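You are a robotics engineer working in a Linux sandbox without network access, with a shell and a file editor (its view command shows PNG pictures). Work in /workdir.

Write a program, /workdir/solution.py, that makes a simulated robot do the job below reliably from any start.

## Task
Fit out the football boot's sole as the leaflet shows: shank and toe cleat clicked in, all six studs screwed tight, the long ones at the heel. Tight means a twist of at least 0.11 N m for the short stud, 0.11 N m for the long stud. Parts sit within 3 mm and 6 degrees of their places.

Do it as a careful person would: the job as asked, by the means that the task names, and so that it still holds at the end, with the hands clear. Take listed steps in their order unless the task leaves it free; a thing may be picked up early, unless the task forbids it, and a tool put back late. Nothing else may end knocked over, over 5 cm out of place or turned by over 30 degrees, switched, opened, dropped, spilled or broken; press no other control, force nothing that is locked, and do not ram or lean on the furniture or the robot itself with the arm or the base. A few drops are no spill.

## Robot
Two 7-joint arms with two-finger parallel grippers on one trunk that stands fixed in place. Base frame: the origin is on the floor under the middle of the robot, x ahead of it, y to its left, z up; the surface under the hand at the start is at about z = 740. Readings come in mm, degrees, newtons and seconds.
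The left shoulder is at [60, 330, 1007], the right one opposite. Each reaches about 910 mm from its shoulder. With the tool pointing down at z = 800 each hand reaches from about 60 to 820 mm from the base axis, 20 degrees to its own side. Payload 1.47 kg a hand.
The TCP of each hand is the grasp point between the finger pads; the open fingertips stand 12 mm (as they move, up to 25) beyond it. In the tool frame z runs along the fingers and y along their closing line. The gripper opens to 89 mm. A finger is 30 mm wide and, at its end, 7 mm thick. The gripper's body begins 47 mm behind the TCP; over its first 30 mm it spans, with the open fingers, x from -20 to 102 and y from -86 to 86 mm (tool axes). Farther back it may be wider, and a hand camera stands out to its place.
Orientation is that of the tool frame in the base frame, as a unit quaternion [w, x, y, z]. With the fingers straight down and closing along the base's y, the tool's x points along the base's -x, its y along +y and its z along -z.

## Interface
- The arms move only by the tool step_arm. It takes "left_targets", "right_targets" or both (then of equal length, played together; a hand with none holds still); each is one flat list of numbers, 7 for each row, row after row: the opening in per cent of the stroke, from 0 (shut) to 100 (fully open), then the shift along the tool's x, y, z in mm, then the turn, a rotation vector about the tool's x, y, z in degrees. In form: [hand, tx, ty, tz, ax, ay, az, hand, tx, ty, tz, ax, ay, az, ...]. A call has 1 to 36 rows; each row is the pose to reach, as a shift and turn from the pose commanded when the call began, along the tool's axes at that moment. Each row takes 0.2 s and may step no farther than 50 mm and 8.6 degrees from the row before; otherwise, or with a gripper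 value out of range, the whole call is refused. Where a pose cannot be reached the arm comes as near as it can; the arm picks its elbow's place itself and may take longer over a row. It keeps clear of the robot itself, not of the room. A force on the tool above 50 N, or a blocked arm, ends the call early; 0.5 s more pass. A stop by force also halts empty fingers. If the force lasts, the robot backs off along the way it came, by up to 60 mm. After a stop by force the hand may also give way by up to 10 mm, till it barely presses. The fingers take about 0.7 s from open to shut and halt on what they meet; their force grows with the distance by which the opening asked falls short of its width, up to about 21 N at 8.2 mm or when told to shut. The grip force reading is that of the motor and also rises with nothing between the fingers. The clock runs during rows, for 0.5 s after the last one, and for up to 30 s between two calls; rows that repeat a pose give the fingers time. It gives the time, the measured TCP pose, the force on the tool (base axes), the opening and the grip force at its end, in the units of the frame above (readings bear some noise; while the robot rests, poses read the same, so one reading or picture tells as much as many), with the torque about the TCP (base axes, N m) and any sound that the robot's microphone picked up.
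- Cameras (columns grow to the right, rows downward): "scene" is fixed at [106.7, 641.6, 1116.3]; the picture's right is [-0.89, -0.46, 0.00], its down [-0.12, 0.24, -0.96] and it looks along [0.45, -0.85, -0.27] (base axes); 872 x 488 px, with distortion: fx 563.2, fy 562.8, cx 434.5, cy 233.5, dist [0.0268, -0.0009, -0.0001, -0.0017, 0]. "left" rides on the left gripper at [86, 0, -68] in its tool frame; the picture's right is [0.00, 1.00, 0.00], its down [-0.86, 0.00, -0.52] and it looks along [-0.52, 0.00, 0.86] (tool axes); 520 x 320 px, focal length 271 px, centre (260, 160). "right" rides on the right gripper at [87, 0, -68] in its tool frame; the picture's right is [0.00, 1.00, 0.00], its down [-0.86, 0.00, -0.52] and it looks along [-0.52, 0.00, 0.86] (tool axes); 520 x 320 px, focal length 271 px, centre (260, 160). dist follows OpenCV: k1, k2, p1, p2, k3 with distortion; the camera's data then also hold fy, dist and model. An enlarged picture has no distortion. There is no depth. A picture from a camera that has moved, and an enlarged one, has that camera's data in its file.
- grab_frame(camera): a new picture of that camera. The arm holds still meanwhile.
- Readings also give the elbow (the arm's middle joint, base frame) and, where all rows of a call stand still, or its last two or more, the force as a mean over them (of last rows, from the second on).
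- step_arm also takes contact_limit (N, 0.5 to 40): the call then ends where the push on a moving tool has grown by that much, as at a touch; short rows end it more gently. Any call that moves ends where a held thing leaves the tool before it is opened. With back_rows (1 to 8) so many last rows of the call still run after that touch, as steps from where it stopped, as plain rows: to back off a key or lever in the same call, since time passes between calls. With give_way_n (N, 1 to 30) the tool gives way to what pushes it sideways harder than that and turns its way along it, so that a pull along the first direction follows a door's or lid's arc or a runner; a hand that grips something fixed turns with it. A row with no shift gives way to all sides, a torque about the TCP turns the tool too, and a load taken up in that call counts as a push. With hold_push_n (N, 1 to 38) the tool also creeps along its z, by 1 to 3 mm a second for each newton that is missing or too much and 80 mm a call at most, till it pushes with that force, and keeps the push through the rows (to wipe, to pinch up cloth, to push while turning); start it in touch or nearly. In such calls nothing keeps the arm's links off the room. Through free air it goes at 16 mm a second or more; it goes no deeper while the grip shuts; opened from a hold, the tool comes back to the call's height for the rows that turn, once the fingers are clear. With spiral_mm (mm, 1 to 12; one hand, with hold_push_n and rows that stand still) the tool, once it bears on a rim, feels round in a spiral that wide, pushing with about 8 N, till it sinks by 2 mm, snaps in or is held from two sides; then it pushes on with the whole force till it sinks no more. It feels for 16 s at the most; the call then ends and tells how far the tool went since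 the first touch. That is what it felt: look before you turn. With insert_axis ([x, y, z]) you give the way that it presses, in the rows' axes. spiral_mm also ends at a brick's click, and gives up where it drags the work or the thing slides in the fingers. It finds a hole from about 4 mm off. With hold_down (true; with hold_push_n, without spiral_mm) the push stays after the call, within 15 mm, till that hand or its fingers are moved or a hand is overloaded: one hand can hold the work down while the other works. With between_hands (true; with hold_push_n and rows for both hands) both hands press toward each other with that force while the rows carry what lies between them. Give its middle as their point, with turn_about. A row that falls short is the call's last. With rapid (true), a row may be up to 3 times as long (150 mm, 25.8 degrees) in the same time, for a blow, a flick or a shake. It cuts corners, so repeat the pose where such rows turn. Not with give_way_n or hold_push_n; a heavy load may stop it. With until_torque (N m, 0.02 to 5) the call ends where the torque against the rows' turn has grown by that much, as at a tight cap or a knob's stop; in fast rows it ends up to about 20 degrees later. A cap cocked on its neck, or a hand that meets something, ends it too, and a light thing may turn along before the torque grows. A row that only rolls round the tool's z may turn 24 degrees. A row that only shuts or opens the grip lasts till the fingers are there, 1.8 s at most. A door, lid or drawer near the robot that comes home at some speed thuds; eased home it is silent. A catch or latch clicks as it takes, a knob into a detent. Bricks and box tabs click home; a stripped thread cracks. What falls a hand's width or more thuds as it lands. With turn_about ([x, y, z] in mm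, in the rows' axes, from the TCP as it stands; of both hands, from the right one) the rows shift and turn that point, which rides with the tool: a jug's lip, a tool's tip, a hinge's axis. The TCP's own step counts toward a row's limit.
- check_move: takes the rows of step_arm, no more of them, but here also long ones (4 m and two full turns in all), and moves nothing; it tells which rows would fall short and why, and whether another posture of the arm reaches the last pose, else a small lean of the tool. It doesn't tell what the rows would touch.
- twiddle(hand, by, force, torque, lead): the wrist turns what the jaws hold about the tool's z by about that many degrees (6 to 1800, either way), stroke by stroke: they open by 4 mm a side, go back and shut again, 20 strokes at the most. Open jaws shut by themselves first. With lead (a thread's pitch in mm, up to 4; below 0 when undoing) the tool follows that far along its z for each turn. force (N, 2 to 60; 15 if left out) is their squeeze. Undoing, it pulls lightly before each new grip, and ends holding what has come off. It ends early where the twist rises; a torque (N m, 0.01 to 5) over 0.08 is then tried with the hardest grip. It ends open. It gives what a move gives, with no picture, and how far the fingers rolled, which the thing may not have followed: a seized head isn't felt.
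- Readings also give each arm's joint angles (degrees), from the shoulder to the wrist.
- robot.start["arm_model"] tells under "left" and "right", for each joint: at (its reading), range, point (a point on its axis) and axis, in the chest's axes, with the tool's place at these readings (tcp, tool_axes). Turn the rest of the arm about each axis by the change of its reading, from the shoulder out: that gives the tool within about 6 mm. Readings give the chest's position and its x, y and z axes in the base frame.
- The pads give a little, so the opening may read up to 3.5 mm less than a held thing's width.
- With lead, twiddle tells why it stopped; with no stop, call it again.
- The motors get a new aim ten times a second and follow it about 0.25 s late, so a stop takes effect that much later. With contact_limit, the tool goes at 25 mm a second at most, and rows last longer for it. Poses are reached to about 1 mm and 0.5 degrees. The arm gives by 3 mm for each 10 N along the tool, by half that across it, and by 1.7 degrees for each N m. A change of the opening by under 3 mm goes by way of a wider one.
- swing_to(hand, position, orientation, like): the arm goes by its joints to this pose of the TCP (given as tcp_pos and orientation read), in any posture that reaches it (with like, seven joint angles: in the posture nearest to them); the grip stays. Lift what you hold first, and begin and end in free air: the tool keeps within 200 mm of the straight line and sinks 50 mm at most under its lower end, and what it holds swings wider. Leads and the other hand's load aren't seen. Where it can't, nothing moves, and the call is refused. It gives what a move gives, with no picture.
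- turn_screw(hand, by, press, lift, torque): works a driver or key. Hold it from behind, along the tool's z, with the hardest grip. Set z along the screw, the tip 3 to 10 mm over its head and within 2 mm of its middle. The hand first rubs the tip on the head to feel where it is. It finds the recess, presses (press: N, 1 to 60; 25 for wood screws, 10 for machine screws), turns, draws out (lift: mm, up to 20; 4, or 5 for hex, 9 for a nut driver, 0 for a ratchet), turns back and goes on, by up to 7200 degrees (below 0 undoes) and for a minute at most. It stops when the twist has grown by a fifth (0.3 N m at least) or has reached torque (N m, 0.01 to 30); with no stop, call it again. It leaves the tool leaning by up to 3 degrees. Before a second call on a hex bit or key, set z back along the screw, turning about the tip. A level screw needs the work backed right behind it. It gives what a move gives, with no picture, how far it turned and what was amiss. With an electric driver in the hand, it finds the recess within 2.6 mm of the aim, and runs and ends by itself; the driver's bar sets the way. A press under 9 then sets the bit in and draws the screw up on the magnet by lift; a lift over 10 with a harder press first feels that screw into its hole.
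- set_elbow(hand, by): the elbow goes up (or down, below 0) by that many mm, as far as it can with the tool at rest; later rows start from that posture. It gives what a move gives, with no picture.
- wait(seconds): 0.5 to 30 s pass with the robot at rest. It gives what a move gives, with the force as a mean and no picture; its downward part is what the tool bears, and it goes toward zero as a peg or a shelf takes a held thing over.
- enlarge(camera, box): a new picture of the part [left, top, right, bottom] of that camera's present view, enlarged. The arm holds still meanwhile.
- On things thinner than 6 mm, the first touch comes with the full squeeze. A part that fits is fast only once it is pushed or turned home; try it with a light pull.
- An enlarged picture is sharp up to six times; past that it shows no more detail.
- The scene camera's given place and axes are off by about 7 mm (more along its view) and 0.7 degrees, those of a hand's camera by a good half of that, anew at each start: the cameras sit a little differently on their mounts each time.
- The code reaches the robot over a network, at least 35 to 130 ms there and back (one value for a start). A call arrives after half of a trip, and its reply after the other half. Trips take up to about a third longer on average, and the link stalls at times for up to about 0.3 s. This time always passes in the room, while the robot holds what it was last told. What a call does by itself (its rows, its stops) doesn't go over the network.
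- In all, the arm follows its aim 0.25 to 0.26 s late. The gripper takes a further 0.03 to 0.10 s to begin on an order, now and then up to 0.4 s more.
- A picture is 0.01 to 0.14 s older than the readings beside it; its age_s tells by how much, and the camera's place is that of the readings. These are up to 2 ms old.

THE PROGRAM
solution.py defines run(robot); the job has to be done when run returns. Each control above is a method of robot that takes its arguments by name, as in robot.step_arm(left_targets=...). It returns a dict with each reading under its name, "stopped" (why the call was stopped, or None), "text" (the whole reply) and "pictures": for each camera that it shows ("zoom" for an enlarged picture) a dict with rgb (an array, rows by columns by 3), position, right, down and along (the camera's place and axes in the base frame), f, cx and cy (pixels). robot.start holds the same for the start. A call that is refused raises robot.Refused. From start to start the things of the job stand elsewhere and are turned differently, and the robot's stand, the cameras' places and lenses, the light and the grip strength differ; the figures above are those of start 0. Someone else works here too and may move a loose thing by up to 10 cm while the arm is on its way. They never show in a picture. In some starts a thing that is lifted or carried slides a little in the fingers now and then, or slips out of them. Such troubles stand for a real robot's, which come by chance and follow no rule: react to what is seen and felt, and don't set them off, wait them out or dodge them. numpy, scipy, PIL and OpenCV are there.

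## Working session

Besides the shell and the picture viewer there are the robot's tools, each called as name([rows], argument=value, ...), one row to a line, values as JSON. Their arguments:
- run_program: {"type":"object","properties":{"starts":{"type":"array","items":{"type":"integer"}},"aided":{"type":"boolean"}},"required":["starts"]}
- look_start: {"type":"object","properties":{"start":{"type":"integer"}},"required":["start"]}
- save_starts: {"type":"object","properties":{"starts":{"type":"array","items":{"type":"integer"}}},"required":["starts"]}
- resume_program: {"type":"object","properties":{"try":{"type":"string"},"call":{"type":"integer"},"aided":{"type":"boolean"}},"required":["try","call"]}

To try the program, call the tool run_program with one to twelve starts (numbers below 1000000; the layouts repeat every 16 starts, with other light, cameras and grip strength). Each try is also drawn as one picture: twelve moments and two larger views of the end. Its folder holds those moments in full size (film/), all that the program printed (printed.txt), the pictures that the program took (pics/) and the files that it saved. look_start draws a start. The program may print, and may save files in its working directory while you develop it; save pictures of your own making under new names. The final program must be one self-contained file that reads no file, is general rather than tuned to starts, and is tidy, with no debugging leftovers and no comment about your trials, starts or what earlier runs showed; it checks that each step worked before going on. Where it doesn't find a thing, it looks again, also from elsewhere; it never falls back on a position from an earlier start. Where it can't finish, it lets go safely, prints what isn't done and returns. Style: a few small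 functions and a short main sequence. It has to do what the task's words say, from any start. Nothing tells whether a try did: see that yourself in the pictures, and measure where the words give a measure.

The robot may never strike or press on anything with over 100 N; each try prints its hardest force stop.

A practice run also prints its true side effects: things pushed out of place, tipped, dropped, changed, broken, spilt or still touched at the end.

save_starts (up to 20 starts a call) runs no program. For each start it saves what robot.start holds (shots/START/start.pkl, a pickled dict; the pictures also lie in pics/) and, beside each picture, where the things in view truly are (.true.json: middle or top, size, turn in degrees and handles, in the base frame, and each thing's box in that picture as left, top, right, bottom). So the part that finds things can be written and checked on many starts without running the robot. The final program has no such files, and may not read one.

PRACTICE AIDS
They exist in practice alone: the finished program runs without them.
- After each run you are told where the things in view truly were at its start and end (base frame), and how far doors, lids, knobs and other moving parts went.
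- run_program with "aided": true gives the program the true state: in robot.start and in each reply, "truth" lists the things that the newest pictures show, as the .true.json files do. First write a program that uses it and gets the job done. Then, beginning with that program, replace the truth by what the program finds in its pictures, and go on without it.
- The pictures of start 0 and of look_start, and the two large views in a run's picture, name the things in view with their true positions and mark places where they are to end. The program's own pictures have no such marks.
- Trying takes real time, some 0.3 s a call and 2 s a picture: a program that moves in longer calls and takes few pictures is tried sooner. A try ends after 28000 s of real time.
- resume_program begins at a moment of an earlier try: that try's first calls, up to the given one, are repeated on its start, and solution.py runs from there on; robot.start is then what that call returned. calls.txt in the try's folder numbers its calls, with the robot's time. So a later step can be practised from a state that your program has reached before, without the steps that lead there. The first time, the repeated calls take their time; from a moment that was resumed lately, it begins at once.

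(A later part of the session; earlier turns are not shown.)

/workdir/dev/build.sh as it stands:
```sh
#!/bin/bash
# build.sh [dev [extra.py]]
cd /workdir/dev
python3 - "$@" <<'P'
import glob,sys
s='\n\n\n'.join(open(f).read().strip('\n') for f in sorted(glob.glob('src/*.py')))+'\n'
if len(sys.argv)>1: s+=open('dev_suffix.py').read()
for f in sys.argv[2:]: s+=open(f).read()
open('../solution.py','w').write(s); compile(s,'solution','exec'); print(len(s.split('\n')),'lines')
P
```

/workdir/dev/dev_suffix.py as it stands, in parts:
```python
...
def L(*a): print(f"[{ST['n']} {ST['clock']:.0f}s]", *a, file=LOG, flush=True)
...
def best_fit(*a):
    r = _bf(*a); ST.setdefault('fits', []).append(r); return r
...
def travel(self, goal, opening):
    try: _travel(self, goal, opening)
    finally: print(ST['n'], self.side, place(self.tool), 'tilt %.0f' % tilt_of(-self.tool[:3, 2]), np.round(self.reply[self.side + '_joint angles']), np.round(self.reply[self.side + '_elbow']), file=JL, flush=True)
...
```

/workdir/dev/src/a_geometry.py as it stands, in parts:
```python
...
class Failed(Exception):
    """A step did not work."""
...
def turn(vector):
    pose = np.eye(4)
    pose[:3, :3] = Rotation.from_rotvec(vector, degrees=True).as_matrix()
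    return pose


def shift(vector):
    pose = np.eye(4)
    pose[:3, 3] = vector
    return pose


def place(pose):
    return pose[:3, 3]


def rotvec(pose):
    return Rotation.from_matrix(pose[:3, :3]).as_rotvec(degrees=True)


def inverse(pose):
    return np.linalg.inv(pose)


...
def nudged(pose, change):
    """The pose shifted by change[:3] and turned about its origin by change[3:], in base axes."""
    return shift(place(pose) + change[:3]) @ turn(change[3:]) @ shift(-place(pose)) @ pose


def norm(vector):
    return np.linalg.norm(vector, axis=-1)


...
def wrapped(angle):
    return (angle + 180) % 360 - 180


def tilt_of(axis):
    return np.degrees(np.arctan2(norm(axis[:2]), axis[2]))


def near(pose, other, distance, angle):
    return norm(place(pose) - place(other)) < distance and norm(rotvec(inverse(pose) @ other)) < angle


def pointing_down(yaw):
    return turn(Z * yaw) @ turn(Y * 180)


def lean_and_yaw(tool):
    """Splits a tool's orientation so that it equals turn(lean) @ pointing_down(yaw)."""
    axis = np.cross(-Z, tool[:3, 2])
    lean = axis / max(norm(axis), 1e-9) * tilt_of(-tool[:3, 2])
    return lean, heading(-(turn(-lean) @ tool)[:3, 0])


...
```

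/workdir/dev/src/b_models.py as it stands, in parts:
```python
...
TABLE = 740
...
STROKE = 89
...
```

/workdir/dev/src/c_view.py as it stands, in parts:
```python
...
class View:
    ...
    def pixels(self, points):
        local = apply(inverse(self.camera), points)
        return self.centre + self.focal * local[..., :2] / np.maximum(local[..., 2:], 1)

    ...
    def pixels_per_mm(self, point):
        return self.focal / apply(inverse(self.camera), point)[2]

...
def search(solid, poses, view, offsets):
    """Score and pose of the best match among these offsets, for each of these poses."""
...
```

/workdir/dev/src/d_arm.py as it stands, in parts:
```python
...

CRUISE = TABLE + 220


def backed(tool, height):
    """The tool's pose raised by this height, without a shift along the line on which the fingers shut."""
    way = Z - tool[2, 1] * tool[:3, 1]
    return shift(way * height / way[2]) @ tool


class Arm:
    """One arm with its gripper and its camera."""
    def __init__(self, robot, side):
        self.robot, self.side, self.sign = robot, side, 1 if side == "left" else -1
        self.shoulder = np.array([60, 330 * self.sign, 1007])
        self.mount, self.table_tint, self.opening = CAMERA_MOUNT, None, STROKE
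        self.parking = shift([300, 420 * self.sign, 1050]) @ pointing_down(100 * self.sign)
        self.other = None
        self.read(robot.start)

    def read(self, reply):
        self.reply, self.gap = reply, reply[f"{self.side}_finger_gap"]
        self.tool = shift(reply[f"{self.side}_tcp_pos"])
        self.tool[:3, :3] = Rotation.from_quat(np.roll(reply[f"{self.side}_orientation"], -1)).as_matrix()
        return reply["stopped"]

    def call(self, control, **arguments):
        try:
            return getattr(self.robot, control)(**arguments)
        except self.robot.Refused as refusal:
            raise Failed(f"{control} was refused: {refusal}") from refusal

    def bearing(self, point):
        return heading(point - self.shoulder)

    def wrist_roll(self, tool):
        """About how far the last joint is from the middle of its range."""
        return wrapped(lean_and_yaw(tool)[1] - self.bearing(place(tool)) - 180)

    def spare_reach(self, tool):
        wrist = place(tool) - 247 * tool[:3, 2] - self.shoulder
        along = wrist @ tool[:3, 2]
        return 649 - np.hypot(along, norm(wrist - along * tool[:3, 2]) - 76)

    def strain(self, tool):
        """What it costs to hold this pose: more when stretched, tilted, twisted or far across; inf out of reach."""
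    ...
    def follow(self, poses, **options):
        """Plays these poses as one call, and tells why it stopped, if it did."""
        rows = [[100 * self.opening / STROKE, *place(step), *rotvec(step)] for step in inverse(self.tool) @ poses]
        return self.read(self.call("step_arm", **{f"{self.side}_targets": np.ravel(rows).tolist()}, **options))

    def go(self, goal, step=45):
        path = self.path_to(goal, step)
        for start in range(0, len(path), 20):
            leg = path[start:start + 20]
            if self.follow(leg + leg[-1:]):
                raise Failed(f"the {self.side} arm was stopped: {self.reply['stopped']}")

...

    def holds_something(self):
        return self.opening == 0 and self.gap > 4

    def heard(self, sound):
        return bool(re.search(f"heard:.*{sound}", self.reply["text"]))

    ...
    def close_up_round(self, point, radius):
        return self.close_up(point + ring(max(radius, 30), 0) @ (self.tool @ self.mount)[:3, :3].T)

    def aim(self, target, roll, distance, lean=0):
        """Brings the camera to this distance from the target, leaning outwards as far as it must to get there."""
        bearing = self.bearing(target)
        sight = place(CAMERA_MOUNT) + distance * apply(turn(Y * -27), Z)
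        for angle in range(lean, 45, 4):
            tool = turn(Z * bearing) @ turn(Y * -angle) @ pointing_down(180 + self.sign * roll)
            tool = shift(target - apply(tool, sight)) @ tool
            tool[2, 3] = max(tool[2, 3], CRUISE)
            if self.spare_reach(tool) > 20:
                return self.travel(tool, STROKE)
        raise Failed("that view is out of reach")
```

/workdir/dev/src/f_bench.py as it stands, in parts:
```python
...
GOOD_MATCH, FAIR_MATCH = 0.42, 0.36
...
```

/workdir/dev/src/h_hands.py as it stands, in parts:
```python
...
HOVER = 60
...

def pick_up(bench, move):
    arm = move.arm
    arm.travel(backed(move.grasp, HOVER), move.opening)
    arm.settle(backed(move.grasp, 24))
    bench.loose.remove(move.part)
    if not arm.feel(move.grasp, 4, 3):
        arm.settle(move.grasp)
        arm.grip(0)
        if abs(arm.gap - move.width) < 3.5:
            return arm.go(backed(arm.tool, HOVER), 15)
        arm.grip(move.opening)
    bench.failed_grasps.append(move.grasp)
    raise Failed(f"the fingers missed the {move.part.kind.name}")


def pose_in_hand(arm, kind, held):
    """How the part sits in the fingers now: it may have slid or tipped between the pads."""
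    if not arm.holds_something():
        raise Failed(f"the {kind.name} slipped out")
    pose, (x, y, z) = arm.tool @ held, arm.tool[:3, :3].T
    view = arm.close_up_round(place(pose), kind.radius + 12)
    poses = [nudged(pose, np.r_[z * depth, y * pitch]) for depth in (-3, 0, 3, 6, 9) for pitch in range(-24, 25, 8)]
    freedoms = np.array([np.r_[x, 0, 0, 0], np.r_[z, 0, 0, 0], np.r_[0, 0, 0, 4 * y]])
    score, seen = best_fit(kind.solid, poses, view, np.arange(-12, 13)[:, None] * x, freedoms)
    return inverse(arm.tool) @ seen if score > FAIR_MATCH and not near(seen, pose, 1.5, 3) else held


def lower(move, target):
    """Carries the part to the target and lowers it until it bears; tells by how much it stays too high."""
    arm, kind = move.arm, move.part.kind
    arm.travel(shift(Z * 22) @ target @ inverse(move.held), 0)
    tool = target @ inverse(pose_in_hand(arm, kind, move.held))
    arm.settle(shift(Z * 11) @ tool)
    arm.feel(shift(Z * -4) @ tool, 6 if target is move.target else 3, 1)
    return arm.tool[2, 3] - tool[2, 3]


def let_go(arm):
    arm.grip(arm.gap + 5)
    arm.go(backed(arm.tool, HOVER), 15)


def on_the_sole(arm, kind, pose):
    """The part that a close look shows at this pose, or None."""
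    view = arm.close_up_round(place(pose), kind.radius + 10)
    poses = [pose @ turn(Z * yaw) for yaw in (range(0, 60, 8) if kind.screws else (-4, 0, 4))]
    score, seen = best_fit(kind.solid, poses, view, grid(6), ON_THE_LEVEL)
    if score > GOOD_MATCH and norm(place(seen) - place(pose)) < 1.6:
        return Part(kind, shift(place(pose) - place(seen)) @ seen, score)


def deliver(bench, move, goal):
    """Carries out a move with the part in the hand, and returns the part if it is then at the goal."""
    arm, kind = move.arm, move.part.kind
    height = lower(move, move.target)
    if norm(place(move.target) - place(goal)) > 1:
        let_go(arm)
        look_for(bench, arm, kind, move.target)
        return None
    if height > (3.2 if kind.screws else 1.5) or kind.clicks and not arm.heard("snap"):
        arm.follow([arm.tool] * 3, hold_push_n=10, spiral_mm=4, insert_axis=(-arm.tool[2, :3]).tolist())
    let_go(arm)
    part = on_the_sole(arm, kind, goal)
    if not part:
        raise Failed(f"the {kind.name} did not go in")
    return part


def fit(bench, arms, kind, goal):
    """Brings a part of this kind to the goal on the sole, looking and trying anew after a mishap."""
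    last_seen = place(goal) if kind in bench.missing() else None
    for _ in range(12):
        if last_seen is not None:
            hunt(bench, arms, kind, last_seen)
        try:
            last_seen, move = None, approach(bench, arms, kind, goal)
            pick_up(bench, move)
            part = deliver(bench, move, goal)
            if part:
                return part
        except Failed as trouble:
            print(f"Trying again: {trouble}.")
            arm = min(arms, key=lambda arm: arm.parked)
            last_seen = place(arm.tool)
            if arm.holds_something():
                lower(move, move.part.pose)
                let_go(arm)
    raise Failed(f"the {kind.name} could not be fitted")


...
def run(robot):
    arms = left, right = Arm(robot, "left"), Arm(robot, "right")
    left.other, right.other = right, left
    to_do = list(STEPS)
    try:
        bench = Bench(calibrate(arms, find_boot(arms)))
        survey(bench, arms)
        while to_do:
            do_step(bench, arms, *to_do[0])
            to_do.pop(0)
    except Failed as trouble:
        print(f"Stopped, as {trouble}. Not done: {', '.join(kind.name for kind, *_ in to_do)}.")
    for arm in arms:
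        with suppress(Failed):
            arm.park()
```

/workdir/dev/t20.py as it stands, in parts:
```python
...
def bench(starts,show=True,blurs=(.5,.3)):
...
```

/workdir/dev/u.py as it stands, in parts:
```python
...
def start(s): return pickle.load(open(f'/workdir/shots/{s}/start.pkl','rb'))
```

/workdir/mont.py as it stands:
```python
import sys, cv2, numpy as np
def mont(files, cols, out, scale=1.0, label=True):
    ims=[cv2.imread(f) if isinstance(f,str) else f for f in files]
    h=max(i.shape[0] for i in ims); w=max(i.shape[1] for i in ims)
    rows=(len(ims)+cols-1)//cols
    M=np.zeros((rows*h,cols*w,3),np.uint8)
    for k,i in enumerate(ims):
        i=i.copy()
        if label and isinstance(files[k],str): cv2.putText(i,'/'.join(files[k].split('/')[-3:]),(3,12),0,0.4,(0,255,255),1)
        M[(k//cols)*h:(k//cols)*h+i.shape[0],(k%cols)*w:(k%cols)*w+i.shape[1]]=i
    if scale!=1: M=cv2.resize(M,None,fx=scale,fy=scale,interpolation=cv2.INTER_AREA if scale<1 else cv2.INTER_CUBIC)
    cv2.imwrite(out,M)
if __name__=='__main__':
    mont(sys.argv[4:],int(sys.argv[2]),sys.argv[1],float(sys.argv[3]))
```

```bash
cd /workdir; grep -h -B4 "t38 |.*t38" runs/011_start1/log.txt runs/011_start9/log.txt | cut -c1-230; grep -h -B4 "fell short" runs/011_start2/log.txt runs/011_start9/log.txt | cut -c1-280 | head -20; grep -E "^(1[5-9][0-9]) " runs/011_start2/joints.txt;  python3 mont.py m1.png 3 0.9 $(ls runs/011_start1/v{17[0-9],18[0-7]}.png 2>/dev/null| tail -3) $(ls runs/011_start9/v{7[0-9],8[0-6]}.png 2>/dev/null | tail -3)
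```

```text
[165 253s]     right step_arm {'contact_limit': 6} [323.6, -252.3, 773.2] F [-0.3, -0.4, 1.0] gap 17.4 ["stopped in row 15 (right hand): the force on the tool changed by as much as was asked; the commanded pose now lies on the row
[165 253s]   lowered, high by -2.3 xy off [-0.5 -1.1]
[168 256s]   identify  [ 322.8 -243.3  750.6] -> short stud 0.66 [ 322.8 -244.   750.6] y40 t0 | true [322.0, -243.0, 750.0] y-140 t0 1s
[172 264s]   identify  [ 322.8 -244.   750.6] -> short stud 0.61 [ 322.9 -242.8  750.6] y41 t0 | true [322.0, -243.0, 750.0] y-140 t0 1s
[187 281s] TRIAL short stud pitch -30 side -11 depth 3.0 stop False gap 0.1 | true [315.0, -170.0, 749.0] y78 t38 | true [315.0, -170.0, 749.0] y78 t38
--
[61 115s]   identify ['short stud'] [ 543.2 -162.4  748.4] -> none best 0.25 | true [526.0, -177.0, 750.0] y32 t0 2s
[64 119s]   identify  [ 410.4 -351.7  748.4] -> short stud 0.61 [ 407.1 -351.9  749.9] y17 t0 | true [410.0, -351.0, 750.0] y136 t0 1s
[68 126s] survey missing [] leaflet True
[71 131s]   identify  [ 422.1 -162.2  749.9] -> short stud 0.58 [ 422.  -161.8  749.9] y-15 t0 | true [422.0, -163.0, 750.0] y45 t0 1s
[86 148s] TRIAL short stud pitch -39 side -8 depth 3.0 stop False gap 0.1 | true [464.0, -101.0, 749.0] y117 t38 | true [464.0, -101.0, 749.0] y117 t38
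[131 192s]   identify  [ 398.  -298.4  749.5] -> short stud 0.64 [ 398.4 -298.1  749.5] y18 t0 | true [398.0, -298.0, 750.0] y-163 t0 1s
[135 198s]   identify  [ 398.4 -298.1  749.5] -> short stud 0.64 [ 397.9 -298.4  749.5] y18 t0 | true [398.0, -298.0, 750.0] y-163 t0 1s
[150 214s] TRIAL short stud pitch 20 side -0 depth 3.0 stop False gap 16.7 | true [398.0, -298.0, 750.0] y-163 t0 | true [398.0, -298.0, 750.0] y-162 t1
[155 220s]   in hand short stud score 0.51 slide [ 1.9 -0.  -1. ] pitch 0.8 gap 16.7 used True expected [ 393.9 -296.8  772.5] y18 t0 | true [394.0, -297.0, 773.0] y-162 t1
[160 225s] lower FAILED: the right arm fell short
[160 225s] trouble the right arm fell short
--
[348 454s]     right step_arm {'contact_limit': 6} [654.3, -198.4, 774.6] F [0.0, -0.8, 0.2] gap 17.3 ["stopped in row 16 (right hand): the force on the tool changed by as much as was asked; the commanded pose now lies on the row's line, as far along as the tool got"]
[348 454s]   lowered, high by 0.5 xy off [-0. -0.]
[351 457s]   identify  [ 655.6 -200.7  749.5] -> short stud 0.62 [ 655.5 -201.   749.5] y-2 t0 | true [656.0, -201.0, 750.0] y117 t0 1s
[355 465s]   identify  [ 655.5 -201.   749.5] -> short stud 0.69 [ 655.9 -201.   749.5] y-3 t0 | true [656.0, -201.0, 750.0] y117 t0 1s
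[361 472s] trouble the right arm fell short
--
[148 224s]   identify  [ 358.2 -281.   749.9] -> long stud 0.66 [ 360.3 -281.   749.9] y40 t0 | true [360.0, -282.0, 752.0] y-80 t0 1s
[150 226s]   identify  [ 360.3 -281.   749.9] -> long stud 0.65 [ 360.2 -281.4  749.9] y39 t0 | true [360.0, -282.0, 752.0] y-80 t0 1s
[165 242s] TRIAL long stud pitch -30 side -4 depth 2.0 stop False gap 16.6 | true [360.0, -282.0, 752.0] y-80 t0 | true [360.0, -282.0, 752.0] y-80 t0
[170 248s]   in hand long stud score 0.47 slide [ 0.6  0.  -0.4] pitch -3.8 gap 16.6 used True expected [ 360.2 -285.5  771.1] y40 t0 | true [360.0, -286.0, 773.0] y-80 t1
[175 254s] lower FAILED: the right arm fell short
[175 254s] trouble the right arm fell short
--
154 right [ 388.3 -291.8  793.3] tilt 20 [-44. -18.  62. 167.  -6.  12.  66.] [  44. -248. 1294.]
165 right [ 656.6 -207.   833.1] tilt 39 [-17.  53.  27.  70.  14.  78.  62.] [ 317. -387. 1143.]
167 right [ 656.4 -203.7  833.5] tilt 39 [-17.  53.  27.  70.  14.  77.  62.] [ 317. -385. 1143.]
185 right [ 654.3 -205.4  795.8] tilt 39 [-17.  57.  27.  71.  13.  74.  60.] [ 323. -389. 1128.]
198 right [ 652.8 -204.   830.8] tilt 20 [-30.  36.  42. 108. -14.  32. -42.] [ 254. -397. 1220.]
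```

View /workdir/m1.png

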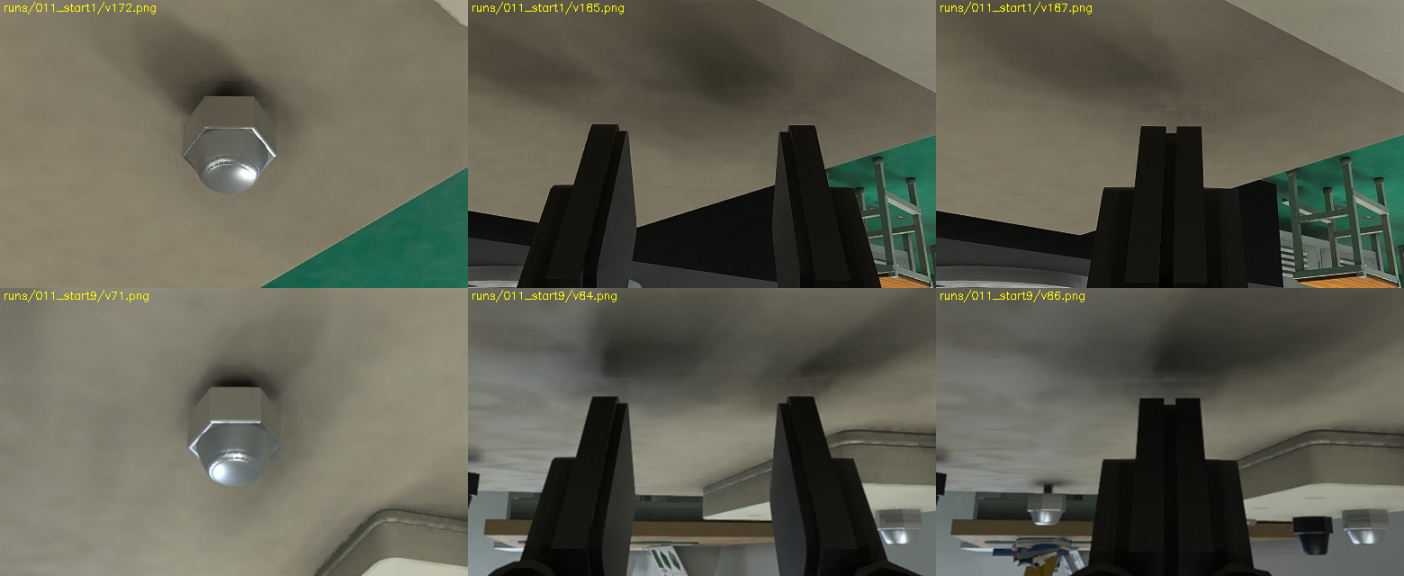

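```bash
cd /workdir; for s in 2 6 9; do for n in $(grep "trouble the right arm fell" runs/011_start$s/log.txt | sed 's/^\[\([0-9]*\).*/\1/'); do echo "start $s call $n: $(awk -v n=$n '$1<=n' runs/011_start$s/joints.txt | tail -1)"; done; done; echo; cut -c1-110 runs/011_start9/joints.txt | sed -n '1,34p'; sed -n 150,162p runs/011_start2/calls.txt
```

```text
start 2 call 160: 154 right [ 388.3 -291.8  793.3] tilt 20 [-44. -18.  62. 167.  -6.  12.  66.] [  44. -248. 1294.]
start 2 call 361: 356 right [ 657.7 -199.5  834.1] tilt 20 [-29.  36.  42. 107. -14.  32. -42.] [ 256. -397. 1221.]
start 6 call 249: 243 right [ 537.2 -226.8  790.2] tilt 20 [  6.  32.   7. 102.  -1.  66.   9.] [ 255. -306. 1230.]
start 6 call 379: 373 right [278.6 -27.3 796.1] tilt 39 [-48. -44. 114. 125.  12.  63. -58.] [ -50. -131. 1203.]
start 9 call 175: 169 right [ 366.2 -280.3  793.1] tilt 30 [ -0.  10.  17. 137. -16.  62. -11.] [ 159. -313. 1288.]
start 9 call 252: 241 right [ 526.5 -179.1  834.3] tilt 30 [ -5.  15.  13. 126.  40.  43.  66.] [ 183. -326. 1275.]
start 9 call 445: 439 right [ 399.9 -355.   794. ] tilt 20 [ 28. -10. -28. 168.  40.   1. -55.] [  70. -354. 1303.]

1 right [ 301.8 -422.3 1051. ] tilt 0 [ 31. -56. -31. 138. -25.  93. -70.] [-113. -465. 1208.]
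3 left [ 515.3  -49.6 1072.7] tilt 0 [ 38.  25.   3.  66.  -1.  89. -55.] [ 195.  222. 1252.]
5 left [537.3 -34.9 986.2] tilt 0 [  28.   26.   13.   79.   -6.   75. -126.] [ 211.  237. 1245.]
7 left [500.9  -8.1 976. ] tilt 25 [ 28.   1.   9. 124.   0.  30. -70.] [ 105.  296. 1299.]
9 left [545.3 -36.  987.9] tilt 1 [37. 28.  0. 76. -1. 76.  0.] [ 207.  222. 1241.]
11 left [545.2 -32.7 984.5] tilt 0 [42. 27. -7. 78.  4. 75. 48.] [ 198.  216. 1248.]
13 left [504.8  -0.6 975.7] tilt 25 [ 48.   1. -12. 124.   0.  30. 110.] [ 101.  299. 1298.]
16 left [ 299.8  418.2 1050.3] tilt 0 [ 52. -68. -38. 136. -36. 104. -54.] [ -72.  552. 1156.]
18 right [535.8 -34.1 983.9] tilt 0 [  33.   17.   -1.   92.    0.   71. -130.] [ 175. -258. 1272.]
20 right [501.1 -51.1 976.5] tilt 25 [ 34.  -5.  -2. 131.  -0.  30. -70.] [  79. -321. 1303.]
22 right [543.6 -30.1 985. ] tilt 0 [35. 19. -4. 90.  1. 71. -0.] [ 177. -253. 1267.]
24 right [546.6 -35.4 987.6] tilt 0 [39. 19. -9. 89.  3. 72. 48.] [ 178. -246. 1264.]
26 right [502.2 -61.  975.9] tilt 25 [ 41.  -6. -10. 132.  -1.  30. 110.] [  78. -326. 1304.]
29 right [ 299.1 -421.2 1050. ] tilt 0 [ 53. -69. -38. 136. -36. 105. -53.] [ -70. -558. 1149.]
31 left [673.4   4.7 981.1] tilt 8 [ 17.  43.  19.  57. -13.  74.  51.] [ 279.  246. 1188.]
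41 left [698.  209.2 976.6] tilt 0 [ -2.  40.  23.  61. -15.  81.   7.] [ 285.  317. 1201.]
47 left [450.  152.7 976.1] tilt 0 [-12. -10.  34. 124.   7.  64. -57.] [  61.  302. 1302.]
51 left [352.2 -50.2 973.9] tilt 0 [   8.    2.   45.  114.   -2.   65. -111.] [ 105.  287. 1299.]
57 left [ 304.2  416.6 1049.8] tilt 0 [ -26.  -44.    5.  140.    3.   84. -103.] [ -86.  254. 1252.]
59 right [679.2 -61.1 977.4] tilt 4 [18. 42.  9. 57. -6. 78. 48.] [ 279. -250. 1194.]
62 right [ 703.1 -277.3  974.8] tilt 0 [-1. 37. 10. 64. -6. 79.  3.] [ 278. -325. 1210.]
65 right [ 461.  -219.4  976.1] tilt 0 [ -4. -11.  18. 126.   4.  64. -55.] [  53. -312. 1303.]
67 right [358.   -4.1 975.6] tilt 0 [  18.   -6.   28.  121.    3.   64. -114.] [  65. -302. 1304.]
70 right [ 418.8 -157.5  835.2] tilt 39 [ 12.  15.  33. 128. -44.  70. -33.] [ 169. -278. 1278.]
72 right [ 420.3 -154.   831.6] tilt 39 [ 12.  16.  32. 127. -45.  70. -32.] [ 174. -278. 1275.]
90 right [ 360.3 -279.5  830.3] tilt 39 [ -0.  12.  20. 129. -16.  78. -10.] [ 170. -314. 1282.]
92 right [ 363.1 -276.8  835.8] tilt 39 [ -0.  12.  20. 128. -16.  79. -10.] [ 170. -314. 1282.]
110 right [ 362.2 -272.7  794. ] tilt 39 [ -0.  18.  20. 129. -18.  74.  -7.] [ 198. -313. 1272.]
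121 right [ 360.7 -279.1  831.2] tilt 30 [ -3.   4.  21. 136. -14.  68. -14.] [ 131. -315. 1296.]
123 right [ 360.9 -277.9  832.5] tilt 30 [ -3.   4.  20. 136. -13.  69. -14.] [ 131. -315. 1296.]
141 right [ 358.  -276.3  791.6] tilt 30 [ -2.   9.  19. 138. -16.  62. -11.] [ 155. -316. 1288.]
149 right [ 367.  -277.4  832.3] tilt 30 [ -2.   5.  19. 135. -13.  69. -14.] [ 137. -316. 1294.]
151 right [ 366.8 -275.9  831.1] tilt 30 [ -2.   5.  19. 135. -13.  69. -14.] [ 136. -315. 1295.]
169 right [ 366.2 -280.3  793.1] tilt 30 [ -0.  10.  17. 137. -16.  62. -11.] [ 159. -313. 1288.]
150 214.2 s enlarge
151 216.0 s step_arm
152 217.4 s step_arm
153 218.3 s step_arm
154 219.9 s step_arm
155 219.9 s enlarge
156 221.2 s step_arm
157 222.2 s step_arm
158 223.2 s step_arm
159 224.1 s step_arm
160 225.1 s step_arm
161 226.6 s step_arm
162 228.4 s step_arm
```

```bash
cd /workdir/dev; cat > x2.py <<'E'

def run(robot):
    arms = left, right = Arm(robot, "left"), Arm(robot, "right")
    left.other, right.other = right, left
    rng = np.random.default_rng(1); a = right
    mode = int(robot.start['right_tcp_pos'][0] * 10) 
    for k in range(14):
        while True:
            p = np.array([rng.uniform(300, 600), rng.uniform(-350, -100), 1000]); b = a.bearing(p)
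            g = shift(p) @ pointing_down(b + 180 + rng.uniform(-80, 80)) @ turn(Y * rng.choice([0, 0, 20, -20, 30, -30]))
            if a.strain(g) < 5 and norm((p - 247 * g[:3, 2] - a.shoulder)[:2]) > 260: break
        a.travel(backed(g, 36), 30)
        gain, hold = [(1, 2), (0.6, 2), (1, 5)][k % 3]
        a.go(g, 20); out = []
        for n in range(7):
            e = place(g) - place(a.tool); r = rotvec(g @ inverse(a.tool))
            out.append(f'{e}{norm(r):.1f}')
            a.follow([nudged(a.tool, gain * np.r_[e, r])] * hold)
        L('gain', gain, hold, *out)
E
./build.sh dev x2.py
```

```text
1207 lines
```

run_program(starts=[9], aided=true)

```text
start 9: the program ran to its end; ended at 195 s after 131 calls; force stops 0; side effects: none; picture: runs/012_start9/film.png
truly, at the start (base frame, mm): forefoot rail middle [626.0, 258.0, 744.0], turned 81.0 degrees; forefoot rail middle [468.0, 304.0, 744.0], turned -137.0 degrees; heel bridge middle [542.0, 155.0, 744.0], turned -87.0 degrees; arch shank middle [448.0, 214.0, 746.0], turned -109.0 degrees; toe cleat middle [706.0, 10.0, 747.0], turned 166.0 degrees; short stud middle [422.0, -163.0, 750.0], turned 45.0 degrees; short stud middle [410.0, -351.0, 750.0], turned 136.0 degrees; short stud middle [526.0, -177.0, 750.0], turned 32.0 degrees; short stud middle [539.0, -275.0, 760.0], turned -39.0 degrees; long stud middle [358.0, -281.0, 752.0], turned -81.0 degrees; long stud middle [539.0, -321.0, 762.0], turned -5.0 degrees
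truly, at the end (base frame, mm): forefoot rail middle [626.0, 258.0, 744.0], turned 81.0 degrees; forefoot rail middle [468.0, 304.0, 744.0], turned -137.0 degrees; heel bridge middle [542.0, 155.0, 744.0], turned -87.0 degrees; arch shank middle [448.0, 214.0, 746.0], turned -109.0 degrees; toe cleat middle [706.0, 10.0, 747.0], turned 166.0 degrees; short stud middle [422.0, -163.0, 750.0], turned 45.0 degrees; short stud middle [410.0, -351.0, 750.0], turned 136.0 degrees; short stud middle [526.0, -177.0, 750.0], turned 32.0 degrees; short stud middle [539.0, -275.0, 760.0], turned -39.0 degrees; long stud middle [358.0, -281.0, 752.0], turned -81.0 degrees; long stud middle [539.0, -321.0, 762.0], turned -5.0 degrees; leaflet middle [850.0, -75.0, 873.0], turned -84.0 degrees
```

```bash
cd /workdir; grep gain runs/012_start9/log.txt | sed 's/^\[[^]]*\] //; s/  */ /g' | sort -k2,3 -s
```

```text
gain 0.6 2 [-0.3 1.5 -0.2]0.4 [-0.5 0.3 -0.1]0.3 [-1. -1.4 0. ]0.2 [-0.2 -0.8 1. ]0.2 [ 0.9 -0.2 -0.5]0.2 [ 0.7 -0.2 0.8]0.3 [-0.1 -0.7 -0.5]0.2
gain 0.6 2 [0.4 0.7 0.5]0.3 [0.4 0.7 0.3]0.3 [-0.4 -0. 0.1]0.4 [-0.3 0.1 0.3]0.4 [ 0.1 -0.5 -0.4]0.5 [-0.4 0.3 -0.6]0.3 [ 0.5 -0.8 -0.3]0.2
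gain 0.6 2 [ 0.9 1.4 -0.1]0.3 [ 0.8 0.1 -0.3]0.4 [ 0.1 -0.7 0. ]0.3 [-0.2 -0.6 -1.4]0.2 [ 0.8 -0.3 -0.2]0.3 [-0. -0.9 1. ]0.3 [-0. -0.9 0.9]0.3
gain 0.6 2 [-1. -1.7 0.1]0.2 [ 0.2 -0.4 -0.7]0.1 [-0.3 0.6 0.3]0.1 [ 0.3 -0.4 0.2]0.4 [0.3 1. 0.3]0.1 [-0.2 0.5 -0.8]0.1 [-0.6 0.4 0.6]0.1
gain 0.6 2 [-0.6 1.3 -0.4]0.4 [-0. 0.4 0.7]0.4 [ 1. -0.4 0.2]0.5 [0.1 0.6 0.1]0.4 [-0.7 -0.6 0.4]0.2 [0.2 0.2 0.3]0.2 [0.1 0.2 0.2]0.4
gain 1 2 [ 1.5 -0.5 0.1]0.2 [-0.9 0.1 0. ]0.3 [ 0.6 -0.5 0. ]0.2 [-0.1 0. -0.3]0.3 [ 0. 0.1 -0.3]0.2 [ 0.6 -0.8 0.6]0.3 [-0.6 0.9 -0.5]0.3
gain 1 2 [-1.6 -0.4 -0.7]0.2 [ 1. 0.5 -0.1]0.2 [-0.6 -0.1 0.6]0.4 [ 0. -0.9 -0.6]0.4 [0.3 0.5 0.7]0.4 [-0.8 -0.6 -0.8]0.2 [1.1 0.4 0.8]0.2
gain 1 2 [1.6 1.7 0.6]0.4 [-1.2 -0.7 -0.9]0.5 [-0.9 0.5 -0.6]0.3 [ 0.7 0.3 -0.7]0.4 [-0.7 -0.6 0.8]0.5 [-0.7 -0.7 -0.4]0.4 [0.3 0.7 0.6]0.3
gain 1 2 [ 1.8 -1.5 0.3]0.2 [-0.5 -0.3 -0.2]0.2 [-0.6 -0.3 -0.2]0.3 [-0.5 0.9 -0.3]0.5 [ 0.7 -0.6 0. ]0.3 [0.3 0.2 1. ]0.3 [-0.7 -0.3 0. ]0.3
gain 1 2 [ 0.3 -0.3 -0.9]0.2 [-0.3 0.6 0. ]0.2 [ 1. -0.5 0.6]0.2 [-0.4 -0.1 0.5]0.6 [ 0.5 0.7 -0.5]0.4 [-0.2 0.3 0.3]0.2 [-0.2 0.1 0.4]0.2
gain 1 5 [ 2.1 -1.4 0.7]0.4 [-1. 0.8 -0.6]0.2 [-0.5 -0.3 0.4]0.2 [0.2 0.4 0.3]0.5 [-0.2 0.3 -0.1]0.2 [ 0.1 0.5 -0.1]0.3 [-0.2 -0.8 0. ]0.3
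gain 1 5 [-0.3 1.1 -0.8]0.2 [-0.6 -0.3 0. ]0.3 [ 0.7 -0.6 -0.1]0.2 [ 1. -0.8 1. ]0.2 [-0.7 -0. 0.1]0.2 [ 0.2 0.5 -0.9]0.3 [ 0.2 0.5 -0.9]0.5
gain 1 5 [2.7 0.6 0.7]0.2 [ 0.3 -1.2 -1.2]0.2 [ 0.3 -1.2 -0.2]0.2 [0.1 1.3 0.8]0.5 [-0.8 0.7 -0.3]0.2 [-0.1 -0.5 -1.3]0.2 [-0.3 0.7 0.3]0.3
gain 1 5 [-1.6 -0.2 1. ]0.3 [ 0.7 0.1 -0.1]0.2 [ 0.6 0.2 -0.1]0.4 [-0.5 -0.6 -0.2]0.3 [ 0.3 0.1 -0.4]0.3 [0.3 0. 0.5]0.4 [-0.6 -0.5 -0.4]0.3
```

```bash
cd /workdir/dev; python3 - <<'E'
p='src/d_arm.py'; s=open(p).read()
a=s.index('    def spare_reach'); b=s.index('    def holds_something')
s=s[:a]+'''    def stretch(self, tool):
        """How far the wrist is from the shoulder at this pose."""
        wrist = place(tool) - 247 * tool[:3, 2] - self.shoulder
        along = wrist @ tool[:3, 2]
        return np.hypot(along, norm(wrist - along * tool[:3, 2]) - 76)

    def strain(self, tool):
        """What it costs to hold this pose: more when stretched, folded, tilted, twisted or across; inf out of reach."""
        low, high = sorted(self.stretch(shift(Z * rise) @ tool) for rise in (0, max(CRUISE - tool[2, 3], 60)))
        roll = abs(self.wrist_roll(tool))
        if high > REACH - 5 or low < 150 or roll > 150:
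            return np.inf
        return (max(high + 50 - REACH, 0) / 15 + max(260 - low, 0) / 40 + max(roll - 100, 0) / 25 + roll / 500
                + tilt_of(-tool[:3, 2]) / 15 + max(-self.sign * tool[1, 3], 0) / 150
                + 6 * sum(near(backed(tool, pose[2, 3] - tool[2, 3]), pose, 50, 15) for pose in self.missed))

    def path_to(self, goal, step):
        """Poses on the straight way to the goal, turning the way that the wrist's range allows."""
        (lean, yaw), (last_lean, last_yaw) = lean_and_yaw(self.aimed), lean_and_yaw(goal)
        start, way, swing = place(self.aimed), place(goal) - place(self.aimed), wrapped(last_yaw - yaw)
        if abs(swing) > 20:
            joint = self.sign * self.reply[f"{self.side}_joint angles"][6]
            swing = (self.wrist_roll(goal) - joint - wrapped(self.wrist_roll(self.aimed) - joint)
                     + self.bearing(place(goal)) - self.bearing(start))
        count = int(max(norm(way) / step, (abs(swing) + norm(last_lean - lean)) / 8)) + 1
        return [shift(start + way * part) @ turn(lean + (last_lean - lean) * part) @ pointing_down(yaw + swing * part)
                for part in np.arange(1, count + 1) / count]

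    def follow(self, poses, **options):
        """Plays these poses as one call, and tells why it stopped, if it did."""
        rows = [[100 * self.opening / STROKE, *place(step), *rotvec(step)] for step in inverse(self.aimed) @ poses]
        stopped = self.read(self.call("step_arm", **{f"{self.side}_targets": np.ravel(rows).tolist()}, **options))
        if not (stopped or options) and near(self.tool, poses[-1], 6, 3):
            self.aimed = poses[-1]
        return stopped

    def go(self, goal, step=45):
        path = self.path_to(goal, step)
        for start in range(0, len(path), 20):
            leg = path[start:start + 20]
            if self.follow(leg + leg[-1:]):
                raise Failed(f"the {self.side} arm was stopped: {self.reply['stopped']}")
        if not near(self.tool, goal, 8, 4):
            self.missed.append(goal)
            raise Failed(f"the {self.side} arm fell short")

    def settle(self, goal):
        """Goes to the goal, and takes the mean of a few arrivals' scatter out of the aim."""
        self.go(goal, 20)
        for count in (1.5, 2.5, 3.5):
            error = np.r_[place(self.tool) - place(goal), rotvec(self.tool @ inverse(goal))]
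            self.aimed = nudged(goal, error / count)
            self.go(goal)

    def feel(self, goal, force, step):
        """Creeps towards the goal, and tells whether something stopped it."""
        return self.follow(self.path_to(goal, step) + [goal], contact_limit=force)

    def rise(self, height, step=45):
        if height > 2:
            self.go(backed(self.aimed, height), step)

    def travel(self, goal, opening):
        """Goes to the goal over the top of everything on the table, with the other arm out of the way."""
        if goal is not self.parking:
            self.other.park()
        far = not near(self.tool, goal, 20, 15)
        self.rise(far * (CRUISE - self.aimed[2, 3]))
        self.opening = min(opening, STROKE)
        if far and goal[2, 3] < CRUISE:
            self.go(backed(goal, CRUISE - goal[2, 3]))
        self.go(goal)

    @property
    def parked(self):
        return near(self.tool, self.parking, 20, 15)

    def park(self):
        """Takes the arm aside, into a posture with all joints far from their ends."""
        if not self.parked:
            self.rise(CRUISE - self.aimed[2, 3])
            with suppress(Failed):
                self.travel(self.parking, self.opening)
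            orientation = np.roll(Rotation.from_matrix(self.parking[:3, :3]).as_quat(), 1)
            self.read(self.call("swing_to", hand=self.side, position=place(self.parking).tolist(),
                                orientation=orientation.tolist(), like=[-20, -40, 0, 140, 0, 85, -100]))

    def grip(self, opening):
        self.opening = min(opening, STROKE)
        self.follow([self.aimed] * 3)

'''+s[b:]
s=s.replace("        self.other = None\n","        self.other, self.missed = None, []\n")
s=s.replace('''        self.reply, self.gap = reply, reply[f"{self.side}_finger_gap"]
        self.tool = shift(''','''        """Takes in the readings. The tool's pose scatters round the pose that was aimed at."""
        self.reply, self.gap = reply, reply[f"{self.side}_finger_gap"]
        self.tool = self.aimed = shift(''')
s=s.replace("if self.spare_reach(tool) > 20:","if 170 < self.stretch(tool) < REACH - 20:")
s=s.replace("CRUISE = TABLE + 220\n","CRUISE = TABLE + 220\nREACH = 649\n")
open(p,'w').write(s)

p='src/h_hands.py'; s=open(p).read()
a=s.index('def pick_up'); b=s.index('def on_the_sole')
s=s[:a]+'''def pick_up(bench, move):
    """Takes the part and lifts it, and returns its pose in the tool's frame."""
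    arm = move.arm
    arm.travel(backed(move.grasp, HOVER), move.opening)
    arm.settle(backed(move.grasp, 24))
    bench.loose.remove(move.part)
    if not arm.feel(move.grasp, 4, 3):
        arm.aimed = move.grasp
        arm.grip(0)
        if abs(arm.gap - move.width) < 3.5:
            move.grasp = move.grasp @ shift(place(inverse(move.grasp) @ arm.tool) * [1, 0, 1])
            return arm.rise(HOVER, 15)
        arm.grip(move.opening)
    bench.failed_grasps.append(move.grasp)
    raise Failed(f"the fingers missed the {move.part.kind.name}")


def pose_in_hand(arm, kind, held):
    """How the part sits in the fingers now: it may have slid or tipped between the pads."""
    if not arm.holds_something():
        raise Failed(f"the {kind.name} slipped out")
    pose, (x, y, z) = arm.tool @ held, arm.tool[:3, :3].T
    view = arm.close_up_round(place(pose), kind.radius + 12)
    poses = [nudged(pose, np.r_[z * depth, y * pitch]) for depth in (-3, 0, 3, 6, 9) for pitch in range(-24, 25, 8)]
    freedoms = np.array([np.r_[x, 0, 0, 0], np.r_[z, 0, 0, 0], np.r_[0, 0, 0, 4 * y]])
    score, seen = best_fit(kind.solid, poses, view, np.arange(-12, 13)[:, None] * x, freedoms)
    across = norm(view.pixels(place(seen)) - view.pixels(place(pose))) / view.pixels_per_mm(place(pose))
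    slid = across > 2.2 or norm(rotvec(seen @ inverse(pose))) > (8 if kind.screws else 4)
    return inverse(arm.tool) @ seen if score > FAIR_MATCH and slid else held


def lower(move, target):
    """Carries the part to the target and lowers it until it bears; tells by how much it stays too high."""
    arm, kind = move.arm, move.part.kind
    arm.travel(shift(Z * 22) @ target @ inverse(move.held), 0)
    tool = target @ inverse(pose_in_hand(arm, kind, move.held))
    arm.settle(shift(Z * 12) @ tool)
    arm.feel(shift(Z * -6) @ tool, 6 if target is move.target else 3, 1)
    return arm.tool[2, 3] - tool[2, 3]


def let_go(arm):
    arm.grip(arm.gap + 5)
    arm.rise(HOVER, 15)


'''+s[b:]
s=s.replace('if height > (3.2 if kind.screws else 1.5) or kind.clicks and not arm.heard("snap"):','if kind.screws or height > 2.5 or kind.clicks and not arm.heard("snap"):')
s=s.replace("arm.follow([arm.tool] * 3, hold_push_n","arm.follow([arm.aimed] * 3, hold_push_n")
s=s.replace('''            if arm.holds_something():
                lower(move, move.part.pose)
                let_go(arm)
''','''            arm.park()
            if arm.holds_something():
                with suppress(Failed):
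                    lower(move, move.part.pose)
                last_seen = place(arm.tool)
                let_go(arm)
''')
s=s.replace("    arm.go(backed(arm.tool, HOVER), 15)\n","    arm.rise(HOVER, 15)\n")
open(p,'w').write(s)
E
grep -n "spare_reach" src/*.py; ./build.sh dev
cat > sm.py <<'E'
import sys,re,glob,numpy as np
# compact summary of runs: python3 sm.py 013 [starts]
for d in sorted(glob.glob(f'/workdir/runs/{sys.argv[1]}_start*'),key=lambda d:int(d.split('start')[-1])):
    s=d.split('start')[-1]
    if sys.argv[2:] and s not in sys.argv[2:]: continue
    L=open(d+'/log.txt').read().split('\n'); out=[]; done=0
    for l in L:
        n=l[1:].split(' ')[0]
        if 'DONE' in l: done+=1
        elif 'FAILED' in l and 'do_step' not in l: out.append(f"{n} {l.split('] ',1)[1][:130]}")
        elif 'in hand' in l and ('used True' in l or float(re.search(r'score (\S+)',l)[1])<0.38): out.append(f"{n} "+re.sub(r'\s+',' ',l.split('in hand')[1]).replace('.0,',',')[:170])
        elif 'on sole' in l and ('False' in l): out.append(f"{n} {l.split('] ',1)[1][:130].strip()}")
        elif 'reach' in l or 'REFUSED' in l: out.append(f"{n} {l[-150:]}")
        elif 'survey missing' in l and '[] leaflet True' not in l: out.append(l[:120])
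        elif 'spiral' in l:
            m=re.search(r'first touch: (\[.*?\])',l); w=np.array(eval(m[1])) if m else np.zeros(3)
            if np.abs(w).max()>2.2 or 'sank' not in l: out.append(f"{n} spiral {w} {l[l.find('hand):')+6:][:70]}")
        elif "stopped" in l and 'step_arm' in l and 'changed by as much' not in l: out.append(f"{n} {l[l.find('stopped'):][:150]}")
        elif 'heard' in l and 'snap' not in l: out.append(f"{n} {l[l.find('heard'):][:40]}")
    print(f'== {s}: done {done}/11, {L[-2][:14]}'); 
    for o in out[:14]: print('   ',o)
    if len(out)>14: print('    ...',len(out))
E
```

```text
1211 lines
```

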